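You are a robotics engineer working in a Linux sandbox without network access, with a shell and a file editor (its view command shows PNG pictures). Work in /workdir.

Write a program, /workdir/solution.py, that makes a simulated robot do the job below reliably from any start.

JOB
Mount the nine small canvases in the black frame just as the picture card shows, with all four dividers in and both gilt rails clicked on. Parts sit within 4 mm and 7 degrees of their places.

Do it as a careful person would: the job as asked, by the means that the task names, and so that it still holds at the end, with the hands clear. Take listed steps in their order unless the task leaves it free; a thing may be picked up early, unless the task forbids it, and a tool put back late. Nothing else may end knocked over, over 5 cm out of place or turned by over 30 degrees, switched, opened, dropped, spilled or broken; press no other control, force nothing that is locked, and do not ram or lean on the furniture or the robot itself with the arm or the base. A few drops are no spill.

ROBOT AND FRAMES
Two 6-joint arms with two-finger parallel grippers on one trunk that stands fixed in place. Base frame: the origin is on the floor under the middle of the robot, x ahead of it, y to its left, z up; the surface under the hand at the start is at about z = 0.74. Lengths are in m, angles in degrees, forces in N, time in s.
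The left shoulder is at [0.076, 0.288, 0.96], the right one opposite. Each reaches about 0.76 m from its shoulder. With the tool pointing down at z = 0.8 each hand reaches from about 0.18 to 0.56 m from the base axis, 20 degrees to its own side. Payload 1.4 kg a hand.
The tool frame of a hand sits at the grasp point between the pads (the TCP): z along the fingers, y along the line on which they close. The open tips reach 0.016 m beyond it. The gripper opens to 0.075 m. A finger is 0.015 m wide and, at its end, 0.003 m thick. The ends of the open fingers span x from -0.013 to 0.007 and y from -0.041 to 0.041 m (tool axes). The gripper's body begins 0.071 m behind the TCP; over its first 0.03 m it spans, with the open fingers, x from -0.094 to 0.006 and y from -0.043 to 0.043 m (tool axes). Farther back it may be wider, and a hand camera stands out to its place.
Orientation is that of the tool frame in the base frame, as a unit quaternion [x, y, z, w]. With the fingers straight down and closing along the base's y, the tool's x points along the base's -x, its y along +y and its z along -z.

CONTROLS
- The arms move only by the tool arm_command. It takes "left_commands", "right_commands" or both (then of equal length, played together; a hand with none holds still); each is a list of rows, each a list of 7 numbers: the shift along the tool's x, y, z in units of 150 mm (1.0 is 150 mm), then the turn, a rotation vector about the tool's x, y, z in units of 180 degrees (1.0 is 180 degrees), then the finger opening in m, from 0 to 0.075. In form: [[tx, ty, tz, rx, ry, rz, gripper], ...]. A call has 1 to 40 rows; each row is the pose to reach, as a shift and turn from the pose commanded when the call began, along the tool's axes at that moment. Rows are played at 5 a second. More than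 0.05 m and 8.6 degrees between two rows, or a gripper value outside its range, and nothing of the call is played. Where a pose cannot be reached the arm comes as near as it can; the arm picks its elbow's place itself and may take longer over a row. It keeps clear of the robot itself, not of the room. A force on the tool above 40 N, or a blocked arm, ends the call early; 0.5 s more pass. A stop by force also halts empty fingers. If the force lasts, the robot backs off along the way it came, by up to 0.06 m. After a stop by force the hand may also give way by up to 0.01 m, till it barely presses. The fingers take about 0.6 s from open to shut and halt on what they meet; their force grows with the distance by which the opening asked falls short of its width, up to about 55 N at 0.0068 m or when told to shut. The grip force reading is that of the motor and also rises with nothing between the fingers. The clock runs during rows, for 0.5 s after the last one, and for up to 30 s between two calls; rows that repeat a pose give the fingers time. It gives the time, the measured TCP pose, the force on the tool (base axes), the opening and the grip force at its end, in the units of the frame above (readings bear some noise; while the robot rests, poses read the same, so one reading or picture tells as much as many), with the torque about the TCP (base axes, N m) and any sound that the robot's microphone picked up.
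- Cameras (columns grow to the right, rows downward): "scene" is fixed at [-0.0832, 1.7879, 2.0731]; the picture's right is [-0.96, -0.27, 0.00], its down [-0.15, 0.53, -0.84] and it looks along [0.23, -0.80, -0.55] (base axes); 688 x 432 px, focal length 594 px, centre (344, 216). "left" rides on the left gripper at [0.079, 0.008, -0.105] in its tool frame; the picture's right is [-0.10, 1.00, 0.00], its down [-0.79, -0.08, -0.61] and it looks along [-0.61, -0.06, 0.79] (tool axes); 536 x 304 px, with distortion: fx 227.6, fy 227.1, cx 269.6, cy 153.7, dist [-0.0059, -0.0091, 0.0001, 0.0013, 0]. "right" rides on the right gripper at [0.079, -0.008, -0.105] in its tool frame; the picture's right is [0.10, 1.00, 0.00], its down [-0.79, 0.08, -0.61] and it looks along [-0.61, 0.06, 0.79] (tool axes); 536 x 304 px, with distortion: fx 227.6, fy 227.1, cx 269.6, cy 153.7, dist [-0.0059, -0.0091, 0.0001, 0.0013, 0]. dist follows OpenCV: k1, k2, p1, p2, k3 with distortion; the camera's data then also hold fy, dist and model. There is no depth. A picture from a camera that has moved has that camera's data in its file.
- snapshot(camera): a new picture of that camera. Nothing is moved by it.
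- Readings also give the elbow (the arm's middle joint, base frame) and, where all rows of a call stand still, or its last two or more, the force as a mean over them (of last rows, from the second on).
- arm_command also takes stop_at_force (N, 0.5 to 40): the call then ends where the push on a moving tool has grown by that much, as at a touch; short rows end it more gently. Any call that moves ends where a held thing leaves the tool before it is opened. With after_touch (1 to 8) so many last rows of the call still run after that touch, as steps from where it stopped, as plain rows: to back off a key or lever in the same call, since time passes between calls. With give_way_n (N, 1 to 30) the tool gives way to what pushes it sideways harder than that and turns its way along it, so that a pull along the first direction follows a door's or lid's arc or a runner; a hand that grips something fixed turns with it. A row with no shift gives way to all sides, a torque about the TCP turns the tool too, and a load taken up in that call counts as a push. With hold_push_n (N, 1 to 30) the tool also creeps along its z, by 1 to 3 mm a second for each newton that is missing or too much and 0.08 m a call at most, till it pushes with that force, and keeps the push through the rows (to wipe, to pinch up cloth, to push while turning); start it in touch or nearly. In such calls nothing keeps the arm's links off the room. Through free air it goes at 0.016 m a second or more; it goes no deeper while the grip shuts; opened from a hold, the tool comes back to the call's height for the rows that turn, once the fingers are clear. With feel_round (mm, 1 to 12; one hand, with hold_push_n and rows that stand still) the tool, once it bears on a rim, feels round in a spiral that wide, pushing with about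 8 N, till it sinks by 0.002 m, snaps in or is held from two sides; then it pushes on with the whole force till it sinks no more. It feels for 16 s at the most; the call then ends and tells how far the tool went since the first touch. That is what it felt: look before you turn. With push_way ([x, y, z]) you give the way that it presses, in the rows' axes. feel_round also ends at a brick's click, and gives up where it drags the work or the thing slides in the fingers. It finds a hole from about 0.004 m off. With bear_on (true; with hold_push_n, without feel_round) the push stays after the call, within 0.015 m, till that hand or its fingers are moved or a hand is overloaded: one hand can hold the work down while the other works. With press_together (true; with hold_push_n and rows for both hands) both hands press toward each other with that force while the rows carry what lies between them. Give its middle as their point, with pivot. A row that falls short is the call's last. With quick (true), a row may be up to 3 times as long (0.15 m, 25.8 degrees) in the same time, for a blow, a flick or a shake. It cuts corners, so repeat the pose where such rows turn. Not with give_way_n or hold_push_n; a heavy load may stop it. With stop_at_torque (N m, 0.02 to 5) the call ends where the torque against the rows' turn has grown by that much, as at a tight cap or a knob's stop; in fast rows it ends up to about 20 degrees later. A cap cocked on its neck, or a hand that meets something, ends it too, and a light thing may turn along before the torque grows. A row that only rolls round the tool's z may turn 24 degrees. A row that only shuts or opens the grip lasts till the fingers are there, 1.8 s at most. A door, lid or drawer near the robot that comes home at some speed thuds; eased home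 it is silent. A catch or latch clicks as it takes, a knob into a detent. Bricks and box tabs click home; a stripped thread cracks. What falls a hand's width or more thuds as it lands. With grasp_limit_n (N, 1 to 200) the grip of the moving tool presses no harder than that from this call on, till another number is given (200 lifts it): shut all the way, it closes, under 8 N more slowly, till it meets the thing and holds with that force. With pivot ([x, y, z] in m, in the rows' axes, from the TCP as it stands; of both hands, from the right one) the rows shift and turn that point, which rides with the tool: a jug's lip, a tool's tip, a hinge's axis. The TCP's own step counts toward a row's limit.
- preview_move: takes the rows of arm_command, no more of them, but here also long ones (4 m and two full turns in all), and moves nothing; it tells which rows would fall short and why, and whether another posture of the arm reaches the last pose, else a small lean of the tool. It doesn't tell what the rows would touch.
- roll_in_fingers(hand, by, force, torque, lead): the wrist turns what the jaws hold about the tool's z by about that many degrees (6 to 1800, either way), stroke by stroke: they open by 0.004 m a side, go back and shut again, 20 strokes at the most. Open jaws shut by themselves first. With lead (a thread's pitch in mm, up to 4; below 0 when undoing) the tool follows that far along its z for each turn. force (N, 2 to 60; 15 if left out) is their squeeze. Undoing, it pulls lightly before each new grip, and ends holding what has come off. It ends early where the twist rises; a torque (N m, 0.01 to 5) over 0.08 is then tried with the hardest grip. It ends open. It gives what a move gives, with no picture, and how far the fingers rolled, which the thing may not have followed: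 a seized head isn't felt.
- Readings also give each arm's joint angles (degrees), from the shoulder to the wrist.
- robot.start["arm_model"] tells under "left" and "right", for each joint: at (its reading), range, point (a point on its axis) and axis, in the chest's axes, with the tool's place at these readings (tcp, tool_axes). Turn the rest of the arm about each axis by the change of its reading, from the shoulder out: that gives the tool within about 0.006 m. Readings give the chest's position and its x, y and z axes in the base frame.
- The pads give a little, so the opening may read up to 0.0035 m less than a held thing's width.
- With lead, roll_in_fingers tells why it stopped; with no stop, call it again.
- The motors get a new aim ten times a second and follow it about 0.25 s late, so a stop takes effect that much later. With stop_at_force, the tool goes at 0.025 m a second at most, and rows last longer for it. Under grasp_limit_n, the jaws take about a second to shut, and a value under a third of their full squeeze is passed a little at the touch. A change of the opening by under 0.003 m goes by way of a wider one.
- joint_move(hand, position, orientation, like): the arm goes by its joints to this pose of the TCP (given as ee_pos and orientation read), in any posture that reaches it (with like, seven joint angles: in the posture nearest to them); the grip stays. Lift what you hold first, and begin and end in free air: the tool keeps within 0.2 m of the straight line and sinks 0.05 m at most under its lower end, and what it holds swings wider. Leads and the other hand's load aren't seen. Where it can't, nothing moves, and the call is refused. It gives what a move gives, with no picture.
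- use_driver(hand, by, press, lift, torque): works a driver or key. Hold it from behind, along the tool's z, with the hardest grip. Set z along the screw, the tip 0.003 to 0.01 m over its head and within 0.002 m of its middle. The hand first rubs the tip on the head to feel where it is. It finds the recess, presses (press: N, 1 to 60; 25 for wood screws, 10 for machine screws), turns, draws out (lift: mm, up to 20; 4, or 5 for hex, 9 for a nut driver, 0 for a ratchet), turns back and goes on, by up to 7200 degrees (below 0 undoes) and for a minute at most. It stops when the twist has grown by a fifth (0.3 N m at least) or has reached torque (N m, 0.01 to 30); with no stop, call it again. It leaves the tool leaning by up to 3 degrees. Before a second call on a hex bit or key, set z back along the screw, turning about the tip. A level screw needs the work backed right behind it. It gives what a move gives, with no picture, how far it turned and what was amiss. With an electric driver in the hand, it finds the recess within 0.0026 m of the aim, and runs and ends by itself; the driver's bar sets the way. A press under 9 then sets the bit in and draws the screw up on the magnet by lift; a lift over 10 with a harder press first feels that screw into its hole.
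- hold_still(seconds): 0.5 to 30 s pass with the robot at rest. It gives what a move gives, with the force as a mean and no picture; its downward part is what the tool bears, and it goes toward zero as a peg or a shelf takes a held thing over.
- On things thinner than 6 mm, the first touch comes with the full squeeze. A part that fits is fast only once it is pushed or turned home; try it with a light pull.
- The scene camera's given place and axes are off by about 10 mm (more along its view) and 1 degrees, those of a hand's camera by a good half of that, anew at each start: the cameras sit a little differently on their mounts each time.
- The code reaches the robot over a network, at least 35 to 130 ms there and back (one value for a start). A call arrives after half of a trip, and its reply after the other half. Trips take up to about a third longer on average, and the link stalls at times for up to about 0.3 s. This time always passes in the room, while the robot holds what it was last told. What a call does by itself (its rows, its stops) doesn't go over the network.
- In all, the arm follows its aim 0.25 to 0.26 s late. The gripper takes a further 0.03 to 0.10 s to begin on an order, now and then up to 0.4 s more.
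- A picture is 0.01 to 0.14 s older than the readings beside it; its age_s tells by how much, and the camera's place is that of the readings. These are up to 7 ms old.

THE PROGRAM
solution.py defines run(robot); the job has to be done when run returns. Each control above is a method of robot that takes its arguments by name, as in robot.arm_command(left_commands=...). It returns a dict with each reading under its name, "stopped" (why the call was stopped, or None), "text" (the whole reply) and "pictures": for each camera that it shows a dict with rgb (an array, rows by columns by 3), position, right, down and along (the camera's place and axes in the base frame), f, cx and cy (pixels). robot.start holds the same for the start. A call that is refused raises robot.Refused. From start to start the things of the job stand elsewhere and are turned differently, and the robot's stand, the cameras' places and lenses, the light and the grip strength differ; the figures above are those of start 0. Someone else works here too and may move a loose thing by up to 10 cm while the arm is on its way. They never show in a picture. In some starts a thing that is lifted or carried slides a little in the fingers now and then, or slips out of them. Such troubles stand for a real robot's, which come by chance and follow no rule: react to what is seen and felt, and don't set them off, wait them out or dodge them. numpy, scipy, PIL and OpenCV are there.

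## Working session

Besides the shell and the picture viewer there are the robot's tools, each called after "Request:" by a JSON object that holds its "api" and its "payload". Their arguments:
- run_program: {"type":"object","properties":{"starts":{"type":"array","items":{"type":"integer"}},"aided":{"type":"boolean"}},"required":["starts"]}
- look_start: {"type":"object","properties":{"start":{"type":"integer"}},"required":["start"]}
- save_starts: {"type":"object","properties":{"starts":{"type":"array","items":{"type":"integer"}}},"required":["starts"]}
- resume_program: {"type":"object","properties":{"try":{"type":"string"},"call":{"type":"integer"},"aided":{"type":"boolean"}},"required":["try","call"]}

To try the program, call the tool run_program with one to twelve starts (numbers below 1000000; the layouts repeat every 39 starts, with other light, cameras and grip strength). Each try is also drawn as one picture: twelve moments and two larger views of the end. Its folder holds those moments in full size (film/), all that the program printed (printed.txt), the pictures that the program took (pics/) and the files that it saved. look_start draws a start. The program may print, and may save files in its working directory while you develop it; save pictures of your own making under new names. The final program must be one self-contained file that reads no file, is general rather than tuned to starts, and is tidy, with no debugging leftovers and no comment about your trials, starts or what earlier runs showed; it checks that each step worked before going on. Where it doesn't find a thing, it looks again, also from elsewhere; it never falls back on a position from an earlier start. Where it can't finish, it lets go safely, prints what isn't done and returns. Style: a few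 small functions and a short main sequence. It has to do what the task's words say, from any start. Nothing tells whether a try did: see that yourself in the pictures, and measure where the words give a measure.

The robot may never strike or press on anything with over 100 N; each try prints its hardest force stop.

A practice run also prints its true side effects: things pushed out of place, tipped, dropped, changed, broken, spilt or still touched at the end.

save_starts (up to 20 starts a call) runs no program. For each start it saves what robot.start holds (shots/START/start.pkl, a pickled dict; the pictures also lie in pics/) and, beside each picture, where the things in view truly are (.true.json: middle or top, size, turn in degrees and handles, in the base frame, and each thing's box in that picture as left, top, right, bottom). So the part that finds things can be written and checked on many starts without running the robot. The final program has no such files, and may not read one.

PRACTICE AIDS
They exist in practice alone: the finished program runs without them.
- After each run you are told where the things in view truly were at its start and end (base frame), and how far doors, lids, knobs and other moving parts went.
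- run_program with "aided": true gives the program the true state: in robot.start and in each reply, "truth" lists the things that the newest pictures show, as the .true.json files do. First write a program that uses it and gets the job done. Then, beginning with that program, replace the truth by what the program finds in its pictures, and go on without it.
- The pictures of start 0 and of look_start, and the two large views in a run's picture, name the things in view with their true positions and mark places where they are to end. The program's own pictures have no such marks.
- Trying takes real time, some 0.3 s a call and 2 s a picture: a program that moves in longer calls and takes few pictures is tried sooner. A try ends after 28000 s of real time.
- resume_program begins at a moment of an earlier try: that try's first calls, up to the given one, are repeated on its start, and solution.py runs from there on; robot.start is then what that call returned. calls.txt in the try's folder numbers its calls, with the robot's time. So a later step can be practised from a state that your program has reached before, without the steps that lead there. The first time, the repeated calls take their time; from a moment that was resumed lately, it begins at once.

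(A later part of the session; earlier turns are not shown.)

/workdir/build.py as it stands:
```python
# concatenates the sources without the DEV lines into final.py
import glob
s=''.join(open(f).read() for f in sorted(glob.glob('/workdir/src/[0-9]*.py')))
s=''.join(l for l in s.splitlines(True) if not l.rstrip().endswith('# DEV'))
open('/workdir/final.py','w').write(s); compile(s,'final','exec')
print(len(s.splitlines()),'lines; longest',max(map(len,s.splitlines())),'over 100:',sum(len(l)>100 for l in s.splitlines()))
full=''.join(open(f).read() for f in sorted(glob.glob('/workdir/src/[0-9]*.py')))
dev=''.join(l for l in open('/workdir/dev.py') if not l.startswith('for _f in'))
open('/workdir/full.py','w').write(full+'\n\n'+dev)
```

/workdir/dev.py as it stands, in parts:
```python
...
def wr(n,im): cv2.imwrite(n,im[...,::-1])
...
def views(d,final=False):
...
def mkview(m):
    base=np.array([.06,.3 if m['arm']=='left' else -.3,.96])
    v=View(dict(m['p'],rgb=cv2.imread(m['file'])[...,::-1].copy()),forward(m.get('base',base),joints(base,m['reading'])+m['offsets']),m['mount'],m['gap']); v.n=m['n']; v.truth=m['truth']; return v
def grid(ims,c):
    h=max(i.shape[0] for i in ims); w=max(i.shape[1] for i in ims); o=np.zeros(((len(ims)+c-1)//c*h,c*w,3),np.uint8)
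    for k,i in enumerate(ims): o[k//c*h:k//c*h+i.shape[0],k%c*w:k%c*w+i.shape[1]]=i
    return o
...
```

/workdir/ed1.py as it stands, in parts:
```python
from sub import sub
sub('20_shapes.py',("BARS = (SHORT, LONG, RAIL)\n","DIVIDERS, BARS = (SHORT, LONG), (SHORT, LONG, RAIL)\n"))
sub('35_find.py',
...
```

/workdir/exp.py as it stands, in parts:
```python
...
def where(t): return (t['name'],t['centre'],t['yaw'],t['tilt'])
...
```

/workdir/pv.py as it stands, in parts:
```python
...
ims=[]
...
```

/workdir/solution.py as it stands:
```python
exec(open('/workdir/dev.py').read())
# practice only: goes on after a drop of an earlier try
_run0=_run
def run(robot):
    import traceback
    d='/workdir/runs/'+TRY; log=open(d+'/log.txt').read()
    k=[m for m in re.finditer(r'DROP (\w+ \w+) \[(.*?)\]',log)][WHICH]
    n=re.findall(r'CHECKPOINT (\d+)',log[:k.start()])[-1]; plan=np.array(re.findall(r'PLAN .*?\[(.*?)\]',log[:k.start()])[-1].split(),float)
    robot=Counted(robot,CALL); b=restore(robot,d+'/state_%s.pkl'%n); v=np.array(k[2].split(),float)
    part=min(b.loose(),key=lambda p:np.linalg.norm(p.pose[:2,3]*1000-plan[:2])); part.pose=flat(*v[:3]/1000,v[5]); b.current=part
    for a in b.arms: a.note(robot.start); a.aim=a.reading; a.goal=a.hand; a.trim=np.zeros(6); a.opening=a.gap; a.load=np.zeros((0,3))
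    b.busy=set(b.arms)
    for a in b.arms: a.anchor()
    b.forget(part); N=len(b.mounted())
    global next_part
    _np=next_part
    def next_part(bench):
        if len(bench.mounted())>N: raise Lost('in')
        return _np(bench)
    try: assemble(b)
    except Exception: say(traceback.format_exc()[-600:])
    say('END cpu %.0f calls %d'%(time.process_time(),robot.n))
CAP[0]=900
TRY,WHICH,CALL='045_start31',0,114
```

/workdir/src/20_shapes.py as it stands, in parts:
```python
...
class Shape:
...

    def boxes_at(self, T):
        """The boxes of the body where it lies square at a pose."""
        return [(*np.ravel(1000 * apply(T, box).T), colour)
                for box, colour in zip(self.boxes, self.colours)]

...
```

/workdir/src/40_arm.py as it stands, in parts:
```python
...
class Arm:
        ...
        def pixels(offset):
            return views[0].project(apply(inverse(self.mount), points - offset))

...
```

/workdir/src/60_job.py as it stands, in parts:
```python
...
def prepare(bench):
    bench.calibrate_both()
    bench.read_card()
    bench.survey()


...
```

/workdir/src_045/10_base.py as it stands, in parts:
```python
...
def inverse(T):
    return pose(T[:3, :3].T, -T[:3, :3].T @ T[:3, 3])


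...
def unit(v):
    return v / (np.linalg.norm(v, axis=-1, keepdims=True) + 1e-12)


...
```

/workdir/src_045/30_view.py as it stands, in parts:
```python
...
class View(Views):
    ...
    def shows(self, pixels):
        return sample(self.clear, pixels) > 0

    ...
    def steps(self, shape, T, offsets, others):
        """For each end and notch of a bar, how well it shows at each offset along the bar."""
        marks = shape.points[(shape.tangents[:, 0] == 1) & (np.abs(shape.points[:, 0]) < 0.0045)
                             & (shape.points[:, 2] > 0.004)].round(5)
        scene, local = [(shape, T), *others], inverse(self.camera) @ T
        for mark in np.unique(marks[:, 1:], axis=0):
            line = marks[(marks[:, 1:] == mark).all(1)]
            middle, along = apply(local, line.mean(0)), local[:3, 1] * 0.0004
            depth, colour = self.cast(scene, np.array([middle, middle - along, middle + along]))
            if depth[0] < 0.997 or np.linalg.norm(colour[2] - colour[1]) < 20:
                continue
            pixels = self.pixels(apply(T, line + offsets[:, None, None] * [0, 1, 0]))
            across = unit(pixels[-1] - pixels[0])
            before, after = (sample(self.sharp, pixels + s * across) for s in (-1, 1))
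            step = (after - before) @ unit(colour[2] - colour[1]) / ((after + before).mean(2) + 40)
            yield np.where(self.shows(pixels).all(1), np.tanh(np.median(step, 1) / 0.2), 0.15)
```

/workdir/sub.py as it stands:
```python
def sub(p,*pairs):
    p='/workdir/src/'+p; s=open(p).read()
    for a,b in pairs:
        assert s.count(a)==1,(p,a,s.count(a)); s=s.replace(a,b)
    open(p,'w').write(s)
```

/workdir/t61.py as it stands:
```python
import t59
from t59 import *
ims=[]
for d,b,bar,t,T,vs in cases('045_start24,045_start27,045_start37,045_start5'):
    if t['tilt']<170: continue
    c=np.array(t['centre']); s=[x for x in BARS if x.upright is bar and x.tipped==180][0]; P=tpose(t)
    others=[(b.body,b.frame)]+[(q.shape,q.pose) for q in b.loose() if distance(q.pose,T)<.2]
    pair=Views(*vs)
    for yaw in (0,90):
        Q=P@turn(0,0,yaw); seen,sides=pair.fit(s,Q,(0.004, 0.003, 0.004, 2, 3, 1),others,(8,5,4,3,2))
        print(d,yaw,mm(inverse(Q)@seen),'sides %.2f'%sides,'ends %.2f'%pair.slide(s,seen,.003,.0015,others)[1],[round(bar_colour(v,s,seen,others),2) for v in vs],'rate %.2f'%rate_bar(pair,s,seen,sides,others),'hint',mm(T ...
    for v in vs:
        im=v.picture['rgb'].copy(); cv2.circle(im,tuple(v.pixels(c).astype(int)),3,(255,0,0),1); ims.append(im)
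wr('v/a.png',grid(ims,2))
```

```bash
cd /workdir; cp -r src src_046; python3 - <<'EOF'
from sub import sub
sub('30_view.py',('''        """For each end and notch of a bar, how well it shows at each offset along the bar."""
        marks = shape.points[(shape.tangents[:, 0] == 1) & (np.abs(shape.points[:, 0]) < 0.0045)
                             & (shape.points[:, 2] > 0.004)].round(5)
        scene, local = [(shape, T), *others], inverse(self.camera) @ T
        for mark in np.unique(marks[:, 1:], axis=0):
            line = marks[(marks[:, 1:] == mark).all(1)]
''','''        """For each end and notch of a bar, how well it shows at each offset along the bar."""
        scene, local = [(shape, T), *others], inverse(self.camera) @ T
        for line in shape.marks():
'''),('''            yield np.where(self.shows(pixels).all(1), np.tanh(np.median(step, 1) / 0.2), 0.15)''',
'''            step = np.median(step, 1) / 0.2
            step = 1.5 * np.abs(step) if shape.tipped and np.ptp(line[:, 0]) else step
            yield np.where(self.shows(pixels).all(1), np.tanh(step), 0.15)'''))
sub('20_shapes.py',('''    def boxes_at(self, T):''','''    def marks(self):
        """The short edges across a bar's top, and if it is tipped the upright ones at its ends."""
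        x, y, z = self.points.T
        on_top = (self.tangents[:, 0] == 1) & (np.abs(x) < 0.0045) & (z > 0.004)
        at_ends = (self.tangents[:, 2] == 1) & (np.abs(y) > self.half[1] - 0.001) & (z > 0.002)
        for chosen, alike in ((on_top, [1, 2]), (at_ends & bool(self.tipped), [0, 1])):
            points = self.points[chosen].round(5)
            for mark in np.unique(points[:, alike], axis=0):
                yield points[(points[:, alike] == mark).all(1)]

    def boxes_at(self, T):'''))
EOF
python3 t61.py | grep " 0 \["; python3 t59.py '045_start24,045_start27,045_start37' > o1.txt 2>&1 & cd /workdir; python3 t59.py '045_start1,045_start20,045_start31,045_start33,045_start5' > o2.txt 2>&1; wait; cut -c1-150 o1.txt o2.txt
```

```text
runs/045_start24 0 [ 0.22  4.06 -1.89 -0.12 -0.12  0.78] sides 0.88 ends 0.67 [np.float64(1.0), np.float64(1.0)] rate 0.88 hint [484. 122. 795.   0.  -1. -85.]
runs/045_start27 0 [ 5.94 -1.15  3.64 -0.52  1.05  0.71] sides 0.47 ends 0.22 [np.float64(1.0), np.float64(1.0)] rate 0.00 hint [501. 239. 796.   0.  -0. -90.]
runs/045_start37 0 [ 8.5   0.83  1.32 -0.34 -2.91 -0.44] sides 0.78 ends 0.50 [np.float64(0.9), np.float64(0.7)] rate 0.63 hint [478.  19. 794.  -0.  -0. -89.]
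runs/045_start5 0 [ 0.01 -0.29 -2.92 -0.22 -0.65 -0.47] sides 0.90 ends 0.31 [np.float64(1.0), np.float64(1.0)] rate 0.00 hint [418. 220. 793.  -0.   0. -84.]
045_start24 grey divider true [439.  93. 761.] tilt 0 sides [0.32, -0.65] 8.1s
      best 0.87 0 [-1. -4.  2.] [435.  93. 754.  -1.   0.  97.] False
      near 0.87 0 [-1. -4.  2.] [435.  93. 754.  -1.   0.  97.] False
045_start24 grey divider true [489. 141. 745.] tilt 180 sides [-0.59, 0.52] 11.1s
      best 0.83 180 [-0. -4.  2.] [485. 142. 738.  -0.  -0.  79.] False
      near 0.83 180 [-0. -4.  2.] [485. 142. 738.  -0.  -0.  79.] False
045_start27 grey divider true [384. -10. 760.] tilt 39 sides [0.48, -0.64] 13.4s
      best 0.59 0 [-3.  5.  6.] [389.  -6. 749.   3.   0.  92.] False
      near 0.59 0 [-3.  5.  6.] [389.  -6. 749.   3.   0.  92.] False
045_start27 grey divider true [504. 254. 757.] tilt 180 sides [-0.57, 0.56] 11.2s
      best 0.38 180 [ -3.   9. -13.] [495. 252. 766.  -4.  -1. -91.] False
      near 0.38 180 [ -3.   9. -13.] [495. 252. 766.  -4.  -1. -91.] False
045_start37 grey divider true [388.  37. 745.] tilt 0 sides [0.5, -0.49] 17.5s
      best 0.83 0 [-7. -3. -0.] [385.  44. 740.   1.  -1.  91.] False
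      near 0.83 0 [-7. -3. -0.] [385.  44. 740.   1.  -1.  91.] False
045_start37 grey divider true [476.  48. 745.] tilt 180 sides [-0.63, 0.33] 13.2s
      best 0.58 180 [-8. -1. -1.] [475.  56. 741.   2.  -3.  90.] False
      near -0.05 90 [  6.  73. -19.] [550.  41. 756.   5.  -4.  90.] False
Traceback (most recent call last):
  File "/workdir/t59.py", line 37, in <module>
    wr('v/a.png',grid(ims[:16],4)); wr('v/b.png',grid(ims[16:32],4))
                                                 ~~~~^^^^^^^^^^^^^^
  File "<string>", line 44, in grid
ValueError: max() iterable argument is empty
045_start1 grey divider true [434.  22. 757.] tilt 0 sides [0.55, -0.5] 14.5s
      best 0.78 0 [-0. -1.  1.] [434.  22. 751.  -0.  -0. -92.] False
      near 0.78 0 [-0. -1.  1.] [434.  22. 751.  -0.  -0. -92.] False
045_start20 grey divider true [397.  16. 761.] tilt 180 sides [-0.57, 0.51] 6.7s
      best 0.92 180 [ 5. -1.  0.] [396.  11. 756.   0.  -0.  88.] False
      near 0.92 180 [ 5. -1.  0.] [396.  11. 756.   0.  -0.  88.] False
045_start31 grey divider true [456. 151. 745.] tilt 180 sides [-0.39, 0.62] 16.1s
      best 0.82 180 [-6. -2.  2.] [454. 157. 738.   1.  -1.  91.] False
      near 0.82 180 [-6. -2.  2.] [454. 157. 738.   1.  -1.  91.] False
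045_start33 grey divider true [390.  33. 751.] tilt 0 sides [0.54, -0.54] 8.8s
      best 0.80 0 [ 5.  1. -1.] [391.  28. 747.  -0.   1.  89.] False
      near 0.80 0 [ 5.  1. -1.] [391.  28. 747.  -0.   1.  89.] False
045_start33 grey divider true [451. 305. 757.] tilt 180 sides [-0.63, 0.49] 15.5s
      best 0.79 180 [2. 1. 0.] [452. 303. 752.  -0.  -0.  88.] False
      near 0.79 180 [2. 1. 0.] [452. 303. 752.  -0.  -0.  88.] False
045_start5 grey divider true [370. -19. 756.] tilt 3 sides [0.52, -0.5] 6.9s
      best 0.90 0 [ 4. -1. -1.] [369. -23. 752.  -2.  -2.  89.] False
      near 0.90 0 [ 4. -1. -1.] [369. -23. 752.  -2.  -2.  89.] False
045_start5 grey divider true [412. 245. 757.] tilt 180 sides [-0.58, 0.48] 17.7s
      near 0.20 -90 [  4. -76.  -6.] [486. 257. 747. -10.  -0. -83.] False
Traceback (most recent call last):
  File "/workdir/t59.py", line 37, in <module>
    wr('v/a.png',grid(ims[:16],4)); wr('v/b.png',grid(ims[16:32],4))
                                                 ~~~~^^^^^^^^^^^^^^
  File "<string>", line 44, in grid
ValueError: max() iterable argument is empty
```

```bash
cd /workdir; python3 - <<'EOF'
from sub import sub
sub('30_view.py',('''            if depth[0] < 0.997 or np.linalg.norm(colour[2] - colour[1]) < 20:
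                continue
''','''            contrast = colour[2] - colour[1]
            if depth[0] < 0.997 or np.linalg.norm(contrast) < (3 if shape.tipped else 20):
                continue
'''),('''@ unit(colour[2] - colour[1]) / ((after''','''@ unit(contrast) / ((after'''))
EOF
sed -i "s/; wr('v\/b.png',grid(ims\[16:32\],4))//" t59.py
python3 t61.py | grep " 0 \[" & python3 t59.py '045_start5,045_start27' 2>&1 | cut -c1-150; wait
```

```text
runs/045_start24 0 [ 0.22  4.06 -1.89 -0.12 -0.12  0.78] sides 0.88 ends 0.67 [np.float64(1.0), np.float64(1.0)] rate 0.88 hint [484. 122. 795.   0.  -1. -85.]
runs/045_start27 0 [ 5.94 -1.15  3.64 -0.52  1.05  0.71] sides 0.47 ends 0.24 [np.float64(1.0), np.float64(1.0)] rate 0.00 hint [501. 239. 796.   0.  -0. -90.]
runs/045_start37 0 [ 8.5   0.83  1.32 -0.34 -2.91 -0.44] sides 0.78 ends 0.50 [np.float64(0.9), np.float64(0.7)] rate 0.63 hint [478.  19. 794.  -0.  -0. -89.]
runs/045_start5 0 [ 0.01 -0.29 -2.92 -0.22 -0.65 -0.47] sides 0.90 ends 0.57 [np.float64(1.0), np.float64(1.0)] rate 0.85 hint [418. 220. 793.  -0.   0. -84.]
045_start27 grey divider true [384. -10. 760.] tilt 39 sides [0.48, -0.64] 15.6s
      best 0.59 0 [-3.  5.  6.] [389.  -6. 749.   3.   0.  92.] False
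      near 0.59 0 [-3.  5.  6.] [389.  -6. 749.   3.   0.  92.] False
045_start27 grey divider true [504. 254. 757.] tilt 180 sides [-0.57, 0.56] 11.4s
      best 0.84 180 [-10.   0.   1.] [505. 264. 751.  -0.  -0.  87.] False
      near 0.00 0 [  5. -15. -17.] [489. 250. 770.   0.   2.  88.] False
045_start5 grey divider true [370. -19. 756.] tilt 3 sides [0.52, -0.5] 7.3s
      best 0.90 0 [ 4. -1. -1.] [369. -23. 752.  -2.  -2.  89.] False
      near 0.90 0 [ 4. -1. -1.] [369. -23. 752.  -2.  -2.  89.] False
045_start5 grey divider true [412. 245. 757.] tilt 180 sides [-0.58, 0.48] 17.1s
      best 0.80 180 [0. 0. 3.] [412. 245. 749.   0.  -1. 100.] False
      near 0.80 180 [0. 0. 3.] [412. 245. 749.   0.  -1. 100.] False
```

```bash
cd /workdir; python3 build.py; python3 lint.py | tail -15; rm -rf src_046; cp -r src src_047; cp full.py solution.py
```

```text
2183 lines; longest 100 over 100: 0
unused local end plan_meeting
unused local tip hook_pose
unused local bearing hook_pose
unused local x way_for_frame
unused local y way_for_frame
unused local way slide_frame
unused local rim stroke
unused local pivot stroke
unused local seat jog
unused local give insert
unused local yaws open_places
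unused local taken open_places
long insert 28
unused def run
unused global run
```

Request:
{"api": "run_program", "payload": {"starts": [140,141,142,143,144,145,146,147,148,149,150,159]}}

```text
start 140: the program ran to its end; ended at 1348 s after 605 calls; force stops 0; side effects: none; picture: runs/047_start140/film.png
truly, at the start (base frame, m): floater frame middle [0.388, -0.085, 0.751], turned -90.0 degrees; short divider middle [0.383, 0.218, 0.757], turned -91.0 degrees; long divider middle [0.382, 0.174, 0.757], turned -91.0 degrees; short divider middle [0.381, 0.13, 0.757], turned -91.0 degrees; long divider middle [0.38, 0.086, 0.757], turned -91.0 degrees; moon canvas middle [0.608, -0.274, 0.751], turned 115.0 degrees; cloud canvas middle [0.266, -0.512, 0.751], turned 58.0 degrees; bird canvas middle [0.4, -0.255, 0.751], turned 71.0 degrees; mountain canvas middle [0.47, -0.498, 0.751], turned -155.0 degrees; sun canvas middle [0.298, -0.27, 0.751], turned 18.0 degrees; barn canvas middle [0.406, -0.402, 0.751], turned -173.0 degrees; lake canvas middle [0.213, -0.305, 0.751], turned -142.0 degrees; tree canvas middle [0.513, -0.307, 0.751], turned 153.0 degrees; field canvas middle [0.212, -0.201, 0.751], turned -126.0 degrees; gilt rail middle [0.369, 0.275, 0.747], turned -89.0 degrees; gilt rail middle [0.536, 0.375, 0.747], turned -104.0 degrees
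truly, at the end (base frame, m): floater frame middle [0.385, -0.084, 0.751], turned -90.0 degrees; long divider middle [0.417, -0.083, 0.751], turned -180.0 degrees; short divider middle [0.385, -0.051, 0.751], turned -90.0 degrees; moon canvas middle [0.449, -0.019, 0.757], turned -90.0 degrees; cloud canvas middle [0.45, -0.084, 0.757], turned -90.0 degrees; bird canvas middle [0.449, -0.149, 0.757], turned -90.0 degrees; mountain canvas middle [0.385, -0.019, 0.757], turned -90.0 degrees; sun canvas middle [0.385, -0.084, 0.757], turned -90.0 degrees; barn canvas middle [0.384, -0.15, 0.757], turned -90.0 degrees; lake canvas middle [0.318, -0.019, 0.757], turned -90.0 degrees; tree canvas middle [0.318, -0.084, 0.757], turned -90.0 degrees; field canvas middle [0.318, -0.148, 0.757], turned -90.0 degrees; gilt rail middle [0.385, 0.024, 0.763], turned -90.0 degrees; gilt rail middle [0.385, -0.192, 0.763], turned 90.0 degrees; rimmed roller middle [0.36, -0.66, 0.767], turned -90.0 degrees; roller cradle middle [0.398, -0.66, 0.754], turned -90.0 degrees
All parts are mounted, and both rails are clicked on.

start 141: the program ran to its end; ended at 1521 s after 623 calls; force stops 0; side effects: none; picture: runs/047_start141/film.png
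truly, at the start (base frame, m): floater frame middle [0.448, 0.006, 0.751], turned -80.0 degrees; short divider middle [0.477, 0.319, 0.757], turned -93.0 degrees; long divider middle [0.475, 0.275, 0.757], turned -93.0 degrees; short divider middle [0.472, 0.231, 0.757], turned -93.0 degrees; long divider middle [0.47, 0.187, 0.757], turned -93.0 degrees; moon canvas middle [0.304, -0.443, 0.751], turned 125.0 degrees; cloud canvas middle [0.429, -0.419, 0.751], turned 81.0 degrees; bird canvas middle [0.458, -0.222, 0.751], turned 37.0 degrees; mountain canvas middle [0.554, -0.432, 0.751], turned 15.0 degrees; sun canvas middle [0.374, -0.292, 0.751], turned -20.0 degrees; barn canvas middle [0.556, -0.257, 0.751], turned 170.0 degrees; lake canvas middle [0.671, -0.227, 0.751], turned 80.0 degrees; tree canvas middle [0.65, -0.334, 0.751], turned 171.0 degrees; field canvas middle [0.332, -0.197, 0.751], turned 45.0 degrees; gilt rail middle [0.483, 0.384, 0.747], turned -87.0 degrees; gilt rail middle [0.416, 0.464, 0.747], turned -114.0 degrees
truly, at the end (base frame, m): floater frame middle [0.388, -0.008, 0.751], turned -78.0 degrees; short divider middle [0.395, -0.04, 0.751], turned -78.0 degrees; long divider middle [0.421, -0.002, 0.751], turned -169.0 degrees; short divider middle [0.382, 0.024, 0.751], turned -78.0 degrees; long divider middle [0.356, -0.015, 0.751], turned -168.0 degrees; moon canvas middle [0.44, 0.069, 0.757], turned -78.0 degrees; cloud canvas middle [0.452, 0.004, 0.757], turned -79.0 degrees; bird canvas middle [0.465, -0.059, 0.757], turned -79.0 degrees; mountain canvas middle [0.375, 0.056, 0.757], turned -78.0 degrees; sun canvas middle [0.389, -0.009, 0.757], turned -79.0 degrees; barn canvas middle [0.401, -0.074, 0.757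], turned -78.0 degrees; lake canvas middle [0.309, 0.041, 0.757], turned -78.0 degrees; tree canvas middle [0.322, -0.022, 0.757], turned -79.0 degrees; field canvas middle [0.336, -0.085, 0.757], turned -78.0 degrees; gilt rail middle [0.366, 0.098, 0.763], turned -78.0 degrees; gilt rail middle [0.41, -0.114, 0.763], turned -78.0 degrees
All parts are mounted, and both rails are clicked on.

start 142: the program ran to its end; ended at 1263 s after 554 calls; force stops 0; side effects: none; picture: runs/047_start142/film.png
truly, at the start (base frame, m): floater frame middle [0.444, -0.053, 0.751], turned -91.0 degrees; short divider middle [0.335, 0.265, 0.757], turned -87.0 degrees; long divider middle [0.337, 0.221, 0.757], turned -87.0 degrees; short divider middle [0.34, 0.177, 0.757], turned -87.0 degrees; long divider middle [0.343, 0.133, 0.757], turned -87.0 degrees; moon canvas middle [0.353, -0.262, 0.751], turned 83.0 degrees; cloud canvas middle [0.401, -0.453, 0.751], turned 101.0 degrees; bird canvas middle [0.553, -0.375, 0.751], turned -173.0 degrees; mountain canvas middle [0.264, -0.188, 0.751], turned 160.0 degrees; sun canvas middle [0.457, -0.262, 0.751], turned -92.0 degrees; barn canvas middle [0.382, -0.368, 0.751], turned -121.0 degrees; lake canvas middle [0.714, -0.246, 0.751], turned 163.0 degrees; tree canvas middle [0.545, -0.295, 0.751], turned -20.0 degrees; field canvas middle [0.587, -0.457, 0.751], turned 60.0 degrees; gilt rail middle [0.44, 0.446, 0.747], turned 112.0 degrees; gilt rail middle [0.576, 0.341, 0.747], turned 88.0 degrees
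truly, at the end (base frame, m): floater frame middle [0.408, -0.033, 0.751], turned -90.0 degrees; short divider middle [0.408, -0.066, 0.751], turned -90.0 degrees; long divider middle [0.441, -0.033, 0.751], turned -180.0 degrees; short divider middle [0.408, -0.001, 0.751], turned -90.0 degrees; long divider middle [0.375, -0.033, 0.751], turned -180.0 degrees; moon canvas middle [0.473, 0.032, 0.757], turned -88.0 degrees; cloud canvas middle [0.473, -0.033, 0.757], turned -89.0 degrees; bird canvas middle [0.473, -0.099, 0.757], turned -90.0 degrees; mountain canvas middle [0.407, 0.032, 0.757], turned -90.0 degrees; sun canvas middle [0.407, -0.033, 0.757], turned -90.0 degrees; barn canvas middle [0.408, -0.1, 0.757], turned -89.0 degrees; lake canvas middle [0.342, 0.031, 0.757], turned -90.0 degrees; tree canvas middle [0.341, -0.034, 0.757], turned -90.0 degrees; field canvas middle [0.341, -0.098, 0.757], turned -90.0 degrees; gilt rail middle [0.409, -0.141, 0.763], turned -90.0 degrees; gilt rail middle [0.407, 0.075, 0.763], turned 90.0 degrees
All parts are mounted, and both rails are clicked on.

start 143: the program ran to its end; ended at 982 s after 487 calls; force stops 0; side effects: none; picture: runs/047_start143/film.png
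truly, at the start (base frame, m): floater frame middle [0.458, 0.024, 0.751], turned -91.0 degrees; short divider middle [0.489, 0.335, 0.757], turned -106.0 degrees; long divider middle [0.476, 0.293, 0.757], turned -106.0 degrees; short divider middle [0.464, 0.251, 0.757], turned -106.0 degrees; long divider middle [0.452, 0.209, 0.757], turned -106.0 degrees; moon canvas middle [0.421, -0.391, 0.751], turned 100.0 degrees; cloud canvas middle [0.3, -0.425, 0.751], turned 25.0 degrees; bird canvas middle [0.267, -0.029, 0.751], turned 44.0 degrees; mountain canvas middle [0.543, -0.156, 0.751], turned 33.0 degrees; sun canvas middle [0.443, -0.179, 0.751], turned 19.0 degrees; barn canvas middle [0.429, -0.311, 0.751], turned 92.0 degrees; lake canvas middle [0.528, -0.263, 0.751], turned -88.0 degrees; tree canvas middle [0.271, -0.253, 0.751], turned -76.0 degrees; field canvas middle [0.563, -0.392, 0.751], turned 160.0 degrees; gilt rail middle [0.363, 0.502, 0.747], turned -88.0 degrees; gilt rail middle [0.516, 0.414, 0.747], turned -94.0 degrees
truly, at the end (base frame, m): floater frame middle [0.458, 0.024, 0.751], turned -91.0 degrees; short divider middle [0.489, 0.335, 0.757], turned -106.0 degrees; long divider middle [0.476, 0.293, 0.757], turned -106.0 degrees; short divider middle [0.464, 0.251, 0.757], turned -106.0 degrees; long divider middle [0.452, 0.209, 0.757], turned -106.0 degrees; moon canvas middle [0.421, -0.391, 0.751], turned 100.0 degrees; cloud canvas middle [0.3, -0.425, 0.751], turned 25.0 degrees; bird canvas middle [0.267, -0.029, 0.751], turned 44.0 degrees; mountain canvas middle [0.543, -0.156, 0.751], turned 33.0 degrees; barn canvas middle [0.429, -0.311, 0.751], turned 92.0 degrees; lake canvas middle [0.528, -0.263,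 0.751], turned -88.0 degrees; tree canvas middle [0.271, -0.253, 0.751], turned -76.0 degrees; field canvas middle [0.563, -0.392, 0.751], turned 160.0 degrees; gilt rail middle [0.363, 0.502, 0.747], turned -88.0 degrees; gilt rail middle [0.516, 0.414, 0.747], turned -94.0 degrees; rimmed roller middle [0.41, -0.56, 0.767], turned -90.0 degrees
Stopped: a bird canvas is not found
Not mounted: grey divider, white divider, grey divider, white divider, moon canvas, cloud canvas, bird canvas, mountain canvas, sun canvas, barn canvas, lake canvas, tree canvas, field canvas, gilt rail, gilt rail. Rails clicked on: 0.

start 144: the program ran to its end; ended at 1761 s after 735 calls; force stops 0; side effects: none; picture: runs/047_start144/film.png
truly, at the start (base frame, m): floater frame middle [0.522, -0.029, 0.751], turned -87.0 degrees; short divider middle [0.496, 0.268, 0.757], turned -92.0 degrees; long divider middle [0.495, 0.224, 0.757], turned -92.0 degrees; short divider middle [0.494, 0.18, 0.757], turned -92.0 degrees; long divider middle [0.492, 0.136, 0.757], turned -92.0 degrees; moon canvas middle [0.43, -0.363, 0.751], turned 108.0 degrees; cloud canvas middle [0.656, -0.39, 0.751], turned 27.0 degrees; bird canvas middle [0.461, -0.255, 0.751], turned -147.0 degrees; mountain canvas middle [0.324, -0.063, 0.751], turned -97.0 degrees; sun canvas middle [0.371, -0.508, 0.751], turned -111.0 degrees; barn canvas middle [0.535, -0.375, 0.751], turned 141.0 degrees; lake canvas middle [0.321, -0.299, 0.751], turned -179.0 degrees; tree canvas middle [0.567, -0.25, 0.751], turned 30.0 degrees; field canvas middle [0.305, -0.174, 0.751], turned 62.0 degrees; gilt rail middle [0.463, 0.351, 0.747], turned -92.0 degrees; gilt rail middle [0.518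, 0.457, 0.747], turned 101.0 degrees
truly, at the end (base frame, m): floater frame middle [0.41, -0.019, 0.751], turned -90.0 degrees; short divider middle [0.41, -0.051, 0.751], turned -90.0 degrees; long divider middle [0.443, -0.019, 0.751], turned -180.0 degrees; short divider middle [0.41, 0.014, 0.751], turned -90.0 degrees; long divider middle [0.377, -0.019, 0.751], turned -180.0 degrees; moon canvas middle [0.475, 0.047, 0.757], turned -90.0 degrees; cloud canvas middle [0.476, -0.018, 0.757], turned -90.0 degrees; bird canvas middle [0.475, -0.084, 0.757], turned -90.0 degrees; mountain canvas middle [0.409, 0.047, 0.757], turned -90.0 degrees; sun canvas middle [0.41, -0.019, 0.757], turned -90.0 degrees; barn canvas middle [0.41, -0.085, 0.757], turned -90.0 degrees; tree canvas middle [0.344, -0.019, 0.757], turned -89.0 degrees; field canvas middle [0.344, -0.083, 0.757], turned -90.0 degrees; gilt rail middle [0.41, 0.089, 0.763], turned -90.0 degrees; gilt rail middle [0.411, -0.127, 0.763], turned 90.0 degrees; canvas ledge middle [0.409, 0.61, 0.749], turned -90.0 degrees
All parts are mounted, and both rails are clicked on.

start 145: the program ran to its end; ended at 1384 s after 600 calls; force stops 0; side effects: none; picture: runs/047_start145/film.png
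truly, at the start (base frame, m): floater frame middle [0.572, 0.017, 0.751], turned -93.0 degrees; short divider middle [0.536, 0.32, 0.757], turned -94.0 degrees; long divider middle [0.533, 0.276, 0.757], turned -94.0 degrees; short divider middle [0.529, 0.232, 0.757], turned -94.0 degrees; long divider middle [0.526, 0.188, 0.757], turned -94.0 degrees; moon canvas middle [0.657, -0.195, 0.751], turned 89.0 degrees; cloud canvas middle [0.469, -0.292, 0.751], turned 35.0 degrees; bird canvas middle [0.558, -0.389, 0.751], turned -93.0 degrees; mountain canvas middle [0.756, -0.286, 0.751], turned 161.0 degrees; sun canvas middle [0.383, -0.063, 0.751], turned 40.0 degrees; barn canvas middle [0.507, -0.172, 0.751], turned 81.0 degrees; lake canvas middle [0.361, -0.261, 0.751], turned 119.0 degrees; tree canvas middle [0.615, -0.304, 0.751], turned 146.0 degrees; field canvas middle [0.416, -0.393, 0.751], turned -70.0 degrees; gilt rail middle [0.538, 0.37, 0.747], turned -90.0 degrees; gilt rail middle [0.531, 0.463, 0.747], turned -92.0 degrees
truly, at the end (base frame, m): floater frame middle [0.396, -0.019, 0.751], turned -97.0 degrees; short divider middle [0.392, -0.051, 0.751], turned -97.0 degrees; long divider middle [0.429, -0.023, 0.751], turned 173.0 degrees; short divider middle [0.4, 0.013, 0.751], turned -97.0 degrees; long divider middle [0.363, -0.015, 0.751], turned 173.0 degrees; moon canvas middle [0.469, 0.038, 0.757], turned -97.0 degrees; cloud canvas middle [0.462, -0.027, 0.757], turned -97.0 degrees; bird canvas middle [0.452, -0.093, 0.757], turned -97.0 degrees; mountain canvas middle [0.403, 0.046, 0.757], turned -97.0 degrees; sun canvas middle [0.395, -0.02, 0.757], turned -97.0 degrees; barn canvas middle [0.387, -0.085, 0.757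], turned -97.0 degrees; lake canvas middle [0.339, 0.053, 0.757], turned -97.0 degrees; tree canvas middle [0.33, -0.01, 0.757], turned -98.0 degrees; field canvas middle [0.322, -0.074, 0.757], turned -97.0 degrees; gilt rail middle [0.41, 0.088, 0.763], turned -98.0 degrees; gilt rail middle [0.382, -0.126, 0.763], turned -97.0 degrees
All parts are mounted, and both rails are clicked on.

start 146: the program ran to its end; ended at 1513 s after 638 calls; force stops 0; side effects: none; picture: runs/047_start146/film.png
truly, at the start (base frame, m): floater frame middle [0.503, -0.15, 0.751], turned 88.0 degrees; short divider middle [0.458, 0.173, 0.757], turned -91.0 degrees; long divider middle [0.457, 0.129, 0.757], turned -91.0 degrees; short divider middle [0.456, 0.085, 0.757], turned -91.0 degrees; long divider middle [0.455, 0.041, 0.757], turned -91.0 degrees; moon canvas middle [0.593, -0.346, 0.751], turned -63.0 degrees; cloud canvas middle [0.5, -0.535, 0.751], turned -159.0 degrees; bird canvas middle [0.505, -0.322, 0.751], turned 93.0 degrees; mountain canvas middle [0.651, -0.485, 0.751], turned -163.0 degrees; sun canvas middle [0.545, -0.427, 0.751], turned 96.0 degrees; barn canvas middle [0.371, -0.466, 0.751], turned -125.0 degrees; lake canvas middle [0.399, -0.579, 0.751], turned -166.0 degrees; tree canvas middle [0.427, -0.383, 0.751], turned -77.0 degrees; field canvas middle [0.32, -0.249, 0.751], turned -10.0 degrees; gilt rail middle [0.488, 0.22, 0.747], turned -90.0 degrees; gilt rail middle [0.435, 0.32, 0.747], turned 50.0 degrees
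truly, at the end (base frame, m): floater frame middle [0.388, -0.106, 0.751], turned 88.0 degrees; short divider middle [0.387, -0.138, 0.751], turned -92.0 degrees; long divider middle [0.422, -0.107, 0.751], turned 178.0 degrees; short divider middle [0.39, -0.073, 0.751], turned -92.0 degrees; long divider middle [0.355, -0.105, 0.751], turned 178.0 degrees; moon canvas middle [0.319, -0.168, 0.757], turned 88.0 degrees; cloud canvas middle [0.322, -0.104, 0.757], turned 88.0 degrees; bird canvas middle [0.324, -0.039, 0.757], turned 88.0 degrees; mountain canvas middle [0.386, -0.172, 0.757], turned 89.0 degrees; sun canvas middle [0.388, -0.106, 0.757], turned 88.0 degrees; barn canvas middle [0.39, -0.041, 0.757], turned 88.0 degrees; lake canvas middle [0.451, -0.173, 0.757], turned 88.0 degrees; tree canvas middle [0.453, -0.108, 0.757], turned 88.0 degrees; field canvas middle [0.456, -0.042, 0.757], turned 88.0 degrees; gilt rail middle [0.392, 0.002, 0.763], turned -92.0 degrees; gilt rail middle [0.385, -0.214, 0.763], turned 88.0 degrees
All parts are mounted, and both rails are clicked on.

start 147: the program ran to its end; ended at 1588 s after 656 calls; force stops 0; side effects: none; picture: runs/047_start147/film.png
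truly, at the start (base frame, m): floater frame middle [0.584, -0.089, 0.751], turned 2.0 degrees; short divider middle [0.535, 0.212, 0.757], turned -90.0 degrees; long divider middle [0.535, 0.168, 0.757], turned -90.0 degrees; short divider middle [0.535, 0.124, 0.757], turned -90.0 degrees; long divider middle [0.535, 0.08, 0.757], turned -90.0 degrees; moon canvas middle [0.678, -0.276, 0.751], turned 152.0 degrees; cloud canvas middle [0.461, -0.463, 0.751], turned 172.0 degrees; bird canvas middle [0.377, -0.171, 0.751], turned 170.0 degrees; mountain canvas middle [0.65, -0.531, 0.751], turned 172.0 degrees; sun canvas middle [0.432, -0.282, 0.751], turned 92.0 degrees; barn canvas middle [0.56, -0.301, 0.751], turned 137.0 degrees; lake canvas middle [0.555, -0.399, 0.751], turned 11.0 degrees; tree canvas middle [0.663, -0.362, 0.751], turned -5.0 degrees; field canvas middle [0.425, -0.357, 0.751], turned -103.0 degrees; gilt rail middle [0.578, 0.265, 0.747], turned -86.0 degrees; gilt rail middle [0.61, 0.37, 0.747], turned 77.0 degrees
truly, at the end (base frame, m): floater frame middle [0.394, -0.093, 0.751], turned 1.0 degrees; short divider middle [0.427, -0.092, 0.751], turned -179.0 degrees; long divider middle [0.395, -0.126, 0.751], turned -89.0 degrees; short divider middle [0.362, -0.094, 0.751], turned -179.0 degrees; long divider middle [0.394, -0.06, 0.751], turned -89.0 degrees; moon canvas middle [0.328, -0.029, 0.757], turned 0.0 degrees; cloud canvas middle [0.393, -0.027, 0.757], turned 1.0 degrees; bird canvas middle [0.459, -0.027, 0.757], turned 1.0 degrees; mountain canvas middle [0.327, -0.096, 0.757], turned 1.0 degrees; sun canvas middle [0.394, -0.094, 0.757], turned 1.0 degrees; barn canvas middle [0.46, -0.092, 0.757], turned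 1.0 degrees; lake canvas middle [0.329, -0.161, 0.757], turned 1.0 degrees; tree canvas middle [0.396, -0.158, 0.757], turned 1.0 degrees; field canvas middle [0.46, -0.157, 0.757], turned 1.0 degrees; gilt rail middle [0.286, -0.095, 0.763], turned -179.0 degrees; gilt rail middle [0.502, -0.091, 0.763], turned -179.0 degrees
All parts are mounted, and both rails are clicked on.

start 148: the program ran to its end; ended at 1268 s after 555 calls; force stops 0; side effects: none; picture: runs/047_start148/film.png
truly, at the start (base frame, m): floater frame middle [0.484, 0.025, 0.751], turned -89.0 degrees; short divider middle [0.471, 0.326, 0.757], turned -90.0 degrees; long divider middle [0.471, 0.282, 0.757], turned -90.0 degrees; short divider middle [0.471, 0.238, 0.757], turned -90.0 degrees; long divider middle [0.472, 0.194, 0.757], turned -90.0 degrees; moon canvas middle [0.605, -0.191, 0.751], turned -1.0 degrees; cloud canvas middle [0.609, -0.44, 0.751], turned -150.0 degrees; bird canvas middle [0.468, -0.153, 0.751], turned 92.0 degrees; mountain canvas middle [0.619, -0.339, 0.751], turned 73.0 degrees; sun canvas middle [0.359, -0.157, 0.751], turned -132.0 degrees; barn canvas middle [0.329, -0.359, 0.751], turned -37.0 degrees; lake canvas middle [0.443, -0.317, 0.751], turned 168.0 degrees; tree canvas middle [0.533, -0.316, 0.751], turned 23.0 degrees; field canvas middle [0.346, -0.273, 0.751], turned 37.0 degrees; gilt rail middle [0.488, 0.37, 0.747], turned -90.0 degrees; gilt rail middle [0.484, 0.459, 0.747], turned 61.0 degrees
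truly, at the end (base frame, m): floater frame middle [0.38, 0.008, 0.751], turned -88.0 degrees; short divider middle [0.381, -0.025, 0.751], turned -88.0 degrees; long divider middle [0.412, 0.01, 0.751], turned -178.0 degrees; short divider middle [0.378, 0.041, 0.751], turned -87.0 degrees; long divider middle [0.346, 0.007, 0.751], turned -178.0 degrees; moon canvas middle [0.442, 0.077, 0.757], turned -88.0 degrees; cloud canvas middle [0.444, 0.012, 0.757], turned -87.0 degrees; bird canvas middle [0.447, -0.055, 0.757], turned -88.0 degrees; mountain canvas middle [0.377, 0.073, 0.757], turned -88.0 degrees; sun canvas middle [0.379, 0.008, 0.757], turned -88.0 degrees; barn canvas middle [0.382, -0.059, 0.757], turned -88.0 degrees; lake canvas middle [0.31, 0.069, 0.757], turned -87.0 degrees; tree canvas middle [0.314, 0.005, 0.757], turned -88.0 degrees; field canvas middle [0.316, -0.059, 0.757], turned -87.0 degrees; gilt rail middle [0.375, 0.116, 0.763], turned -88.0 degrees; gilt rail middle [0.384, -0.1, 0.763], turned 92.0 degrees
All parts are mounted, and both rails are clicked on.

start 149: the program ran to its end; ended at 1340 s after 572 calls; force stops 0; side effects: none; picture: runs/047_start149/film.png
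truly, at the start (base frame, m): floater frame middle [0.442, 0.016, 0.751], turned -88.0 degrees; short divider middle [0.455, 0.317, 0.757], turned -97.0 degrees; long divider middle [0.45, 0.273, 0.757], turned -97.0 degrees; short divider middle [0.444, 0.229, 0.757], turned -97.0 degrees; long divider middle [0.438, 0.186, 0.757], turned -97.0 degrees; moon canvas middle [0.336, -0.158, 0.751], turned -93.0 degrees; cloud canvas middle [0.353, -0.394, 0.751], turned -152.0 degrees; bird canvas middle [0.432, -0.178, 0.751], turned 14.0 degrees; mountain canvas middle [0.576, -0.271, 0.751], turned 0.0 degrees; sun canvas middle [0.252, -0.163, 0.751], turned -106.0 degrees; barn canvas middle [0.425, -0.275, 0.751], turned 39.0 degrees; lake canvas middle [0.614, -0.44, 0.751], turned -54.0 degrees; tree canvas middle [0.345, -0.273, 0.751], turned 79.0 degrees; field canvas middle [0.539, -0.189, 0.751], turned 150.0 degrees; gilt rail middle [0.438, 0.37, 0.747], turned -90.0 degrees; gilt rail middle [0.478, 0.446, 0.747], turned -104.0 degrees
truly, at the end (base frame, m): floater frame middle [0.39, 0.019, 0.751], turned -86.0 degrees; short divider middle [0.392, -0.013, 0.751], turned -86.0 degrees; long divider middle [0.423, 0.021, 0.751], turned -177.0 degrees; short divider middle [0.387, 0.051, 0.751], turned -86.0 degrees; long divider middle [0.357, 0.017, 0.751], turned -176.0 degrees; moon canvas middle [0.451, 0.09, 0.757], turned -86.0 degrees; cloud canvas middle [0.455, 0.023, 0.757], turned -86.0 degrees; bird canvas middle [0.46, -0.043, 0.757], turned -86.0 degrees; mountain canvas middle [0.386, 0.084, 0.757], turned -85.0 degrees; sun canvas middle [0.389, 0.018, 0.757], turned -86.0 degrees; barn canvas middle [0.393, -0.046, 0.757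], turned -86.0 degrees; lake canvas middle [0.32, 0.079, 0.757], turned -86.0 degrees; tree canvas middle [0.324, 0.014, 0.757], turned -87.0 degrees; field canvas middle [0.327, -0.049, 0.757], turned -86.0 degrees; gilt rail middle [0.383, 0.127, 0.763], turned -86.0 degrees; gilt rail middle [0.397, -0.089, 0.763], turned -86.0 degrees
All parts are mounted, and both rails are clicked on.

start 150: the program ran to its end; ended at 1404 s after 615 calls; force stops 0; side effects: none; picture: runs/047_start150/film.png
truly, at the start (base frame, m): floater frame middle [0.462, 0.02, 0.751], turned -92.0 degrees; short divider middle [0.438, 0.316, 0.757], turned -90.0 degrees; long divider middle [0.438, 0.272, 0.757], turned -90.0 degrees; short divider middle [0.438, 0.228, 0.757], turned -90.0 degrees; long divider middle [0.438, 0.184, 0.757], turned -90.0 degrees; moon canvas middle [0.53, -0.25, 0.751], turned -65.0 degrees; cloud canvas middle [0.256, -0.316, 0.751], turned -106.0 degrees; bird canvas middle [0.397, -0.274, 0.751], turned -11.0 degrees; mountain canvas middle [0.455, -0.166, 0.751], turned 156.0 degrees; sun canvas middle [0.479, -0.386, 0.751], turned 59.0 degrees; barn canvas middle [0.366, -0.181, 0.751], turned 164.0 degrees; lake canvas middle [0.354, -0.404, 0.751], turned -66.0 degrees; tree canvas middle [0.569, -0.166, 0.751], turned -93.0 degrees; field canvas middle [0.686, -0.301, 0.751], turned 5.0 degrees; gilt rail middle [0.393, 0.371, 0.747], turned -86.0 degrees; gilt rail middle [0.502, 0.481, 0.747], turned 60.0 degrees
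truly, at the end (base frame, m): floater frame middle [0.386, 0.003, 0.751], turned -91.0 degrees; short divider middle [0.386, -0.029, 0.751], turned -91.0 degrees; long divider middle [0.419, 0.003, 0.751], turned 179.0 degrees; short divider middle [0.387, 0.036, 0.751], turned -91.0 degrees; long divider middle [0.354, 0.004, 0.751], turned 179.0 degrees; moon canvas middle [0.455, 0.066, 0.757], turned -91.0 degrees; cloud canvas middle [0.452, 0.001, 0.757], turned -91.0 degrees; bird canvas middle [0.451, -0.064, 0.757], turned -90.0 degrees; mountain canvas middle [0.387, 0.069, 0.757], turned -91.0 degrees; sun canvas middle [0.386, 0.003, 0.757], turned -91.0 degrees; barn canvas middle [0.384, -0.063, 0.757], turned -91.0 degrees; lake canvas middle [0.321, 0.069, 0.757], turned -91.0 degrees; tree canvas middle [0.32, 0.004, 0.757], turned -91.0 degrees; field canvas middle [0.318, -0.06, 0.757], turned -91.0 degrees; gilt rail middle [0.389, 0.111, 0.763], turned -91.0 degrees; gilt rail middle [0.384, -0.105, 0.763], turned 89.0 degrees
All parts are mounted, and both rails are clicked on.

start 159: the program ran to its end; ended at 1944 s after 771 calls; force stops 0; side effects: none; picture: runs/047_start159/film.png
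truly, at the start (base frame, m): floater frame middle [0.538, -0.135, 0.751], turned -90.0 degrees; short divider middle [0.518, 0.161, 0.757], turned -96.0 degrees; long divider middle [0.513, 0.117, 0.757], turned -96.0 degrees; short divider middle [0.509, 0.073, 0.757], turned -96.0 degrees; long divider middle [0.505, 0.029, 0.757], turned -96.0 degrees; moon canvas middle [0.542, -0.386, 0.751], turned 94.0 degrees; cloud canvas middle [0.448, -0.37, 0.751], turned -33.0 degrees; bird canvas middle [0.395, -0.524, 0.751], turned 69.0 degrees; mountain canvas middle [0.718, -0.571, 0.751], turned -134.0 degrees; sun canvas middle [0.503, -0.494, 0.751], turned -105.0 degrees; barn canvas middle [0.56, -0.309, 0.751], turned 125.0 degrees; lake canvas middle [0.602, -0.47, 0.751], turned -1.0 degrees; tree canvas middle [0.752, -0.354, 0.751], turned -67.0 degrees; field canvas middle [0.795, -0.458, 0.751], turned -36.0 degrees; gilt rail middle [0.476, 0.223, 0.747], turned -96.0 degrees; gilt rail middle [0.509, 0.341, 0.747], turned -104.0 degrees
truly, at the end (base frame, m): floater frame middle [0.4, -0.139, 0.751], turned -89.0 degrees; short divider middle [0.401, -0.171, 0.751], turned 91.0 degrees; long divider middle [0.434, -0.138, 0.751], turned -179.0 degrees; short divider middle [0.399, -0.106, 0.751], turned -89.0 degrees; long divider middle [0.367, -0.139, 0.751], turned -178.0 degrees; moon canvas middle [0.464, -0.071, 0.757], turned -89.0 degrees; cloud canvas middle [0.467, -0.137, 0.757], turned -89.0 degrees; bird canvas middle [0.469, -0.203, 0.757], turned -89.0 degrees; mountain canvas middle [0.397, -0.072, 0.757], turned -88.0 degrees; sun canvas middle [0.4, -0.139, 0.757], turned -89.0 degrees; barn canvas middle [0.401, -0.205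, 0.757], turned -89.0 degrees; lake canvas middle [0.332, -0.075, 0.757], turned -89.0 degrees; tree canvas middle [0.334, -0.139, 0.757], turned -89.0 degrees; field canvas middle [0.336, -0.205, 0.757], turned -88.0 degrees; gilt rail middle [0.398, -0.031, 0.763], turned -89.0 degrees; gilt rail middle [0.403, -0.247, 0.763], turned 91.0 degrees
All parts are mounted, and both rails are clicked on.
```

```bash
cd /workdir; grep -v "settle\|anchor" runs/047_start143/log.txt | cut -c1-150 | head -60; cat pv.py; python3 - <<'EOF'
exec(open('dev.py').read())
V=views('runs/047_start143'); print(len(V))
c=np.array([.267,-.029,.762]); ims=[]
for m in V:
    if m['tag'] in('calibrate','card'): continue
    v=mkview(m); px=v.pixels(c)
    if v.shows(px[None]).any():
        print(m['n'],m['tag'],m['arm'],px.round(),(v.camera[:3,3]*1000).round())
        im=v.picture['rgb'].copy(); cv2.circle(im,tuple(px.astype(int)),25,(255,0,0),1); cv2.putText(im,str(m['n']),(5,20),0,.7,(255,255,0),2); ims.append(im)
wr('v/a.png',grid(ims[:12],3))
EOF
```

```text
calibrate left 8 0.69 [ 0.    0.09 -0.24 -1.09  1.2   0.76] [462.7  20.3 740.   -0.   -0.  -90.4]
calibrate right 8 0.88 [-0.    0.23 -0.09 -1.62 -1.12 -1.47] [458.53  23.56 740.    -0.    -0.   -90.77]
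card [0.89 0.93 0.69 0.94 0.87 0.92 0.92 0.87 0.69] [-0.06  0.19  0.02 -0.03  0.09 -0.01  0.27 -0.02  0.66]
  rest 0.66 [ 467.67  269.79  738.49   -0.56   -0.04 -106.24]
  found cloud canvas [ 299.09 -430.97  738.58   -0.82   -0.07   25.13] 0.98 
  found gilt rail [357.96 501.14 739.27   1.25  -1.32  91.35] 0.96 
  found gilt rail [517.58 417.59 736.09  -0.31   0.5   86.36] 0.95 
  found tree canvas [ 271.29 -257.09  735.67    0.02    0.04  -75.81] 0.95 
  found moon canvas [ 422.34 -396.74  735.17   -0.69    0.15  100.52] 0.93 
  found mountain canvas [ 545.49 -161.86  734.76   -0.01    0.06   33.44] 0.92 
  found sun canvas [ 443.37 -180.55  737.05   -0.14   -0.05   19.58] 0.91 
  found lake canvas [ 533.54 -269.75  734.33    0.     -0.58  -88.18] 0.89 
  found field canvas [ 563.61 -402.46  735.08   -0.18    0.16  159.43] 0.75 
  found barn canvas [ 428.92 -315.96  736.5    -0.41    0.25   92.69] 0.93 
END cpu 136 calls 487
exec(open('dev.py').read())
import sys
d=glob.glob('runs/'+sys.argv[1])[0]; V=views(d); K=1.5 if len(sys.argv)<9 else 1
ims=[]
for k in sys.argv[2:]:
    im=cv2.resize(mkview(V[int(k)]).picture['rgb'],None,fx=K,fy=K,interpolation=cv2.INTER_CUBIC); im=(255*(im/255.)**.7).astype(np.uint8)
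    cv2.putText(im,k+' '+V[int(k)]['tag'],(4,14),0,.5,(255,255,0)); ims.append(im)
wr('v/a.png',grid(ims,2 if K>1 else 3))
232
24 survey left [214. 131.] [ 187.   97. 1045.]
29 survey left [ 63. 114.] [ 189.  269. 1057.]
30 survey right [289. 114.] [ 187. -100. 1043.]
35 survey right [436. 110.] [ 186. -274. 1058.]
42 locate right [488. 205.] [ 199. -312.  943.]
43 locate right [448.  98.] [  86. -314. 1053.]
44 locate right [159.  49.] [ 277. -221. 1040.]
45 locate right [186.  88.] [ 230. -312. 1005.]
46 locate right [288. 112.] [ 187.  -99. 1044.]
63 locate right [436. 113.] [ 184. -274. 1056.]
64 locate left [214. 131.] [ 188.   96. 1043.]
65 locate right [164.  99.] [ 253. -292. 1040.]
66 locate right [164.  99.] [ 253. -292. 1040.]
77 locate left [ 61. 115.] [ 190.  270. 1056.]
87 locate right [302.  44.] [232. -74. 987.]
88 locate right [357. 143.] [450. -20. 914.]
89 locate right [196.  30.] [ 183.   70. 1017.]
90 locate right [267.  16.] [ 343.  -71. 1020.]
91 locate right [217.  52.] [ 264. -245. 1022.]
96 locate left [417. 136.] [ 268.  266. 1050.]
97 locate left [391. 163.] [ 245.  284. 1050.]
98 locate left [252.   7.] [ 294.  -42. 1051.]
99 locate left [252.   7.] [ 294.  -42. 1051.]
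102 locate right [347. 133.] [ 195. -154.  998.]
103 locate right [478.  40.] [ 222. -228. 1000.]
104 locate right [262.  94.] [ 406. -168.  945.]
105 locate right [261.  92.] [ 329. -251.  977.]
106 locate right [186. 179.] [ 229. -347. 1051.]
122 locate left [182.  69.] [234.  72. 985.]
127 locate left [150. 149.] [197. 148. 995.]
129 locate left [337.  72.] [ 249.  227. 1020.]
130 locate left [ 5. 36.] [221. 224. 996.]
140 locate right [289. 113.] [ 187. -100. 1044.]
159 locate right [436. 111.] [ 184. -272. 1058.]
160 locate left [213. 130.] [ 189.   97. 1044.]
161 locate right [164.  93.] [ 250. -280. 1041.]
162 locate right [164.  93.] [ 250. -280. 1041.]
163 locate right [172.  10.] [ 301. -167. 1040.]
164 locate right [188.  79.] [ 231. -292. 1004.]
165 locate right [256.   3.] [ 330.  -78. 1020.]
166 locate right [206.  54.] [ 251. -254. 1022.]
183 locate left [ 63. 116.] [ 187.  270. 1054.]
195 locate right [301.  44.] [232. -73. 988.]
196 locate right [364. 127.] [454. -76. 887.]
197 locate right [205.  26.] [ 182.   58. 1023.]
198 locate right [273. 117.] [389. -84. 917.]
199 locate right [265.  72.] [ 122.    6. 1021.]
202 locate right [346. 134.] [ 195. -154.  998.]
203 locate right [482.  39.] [ 223. -231.  998.]
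220 locate left [182.  66.] [236.  71. 985.]
223 locate left [152. 149.] [197. 148. 995.]
225 locate left [336.  72.] [ 250.  227. 1017.]
226 locate left [ 3. 36.] [221. 224. 995.]
```

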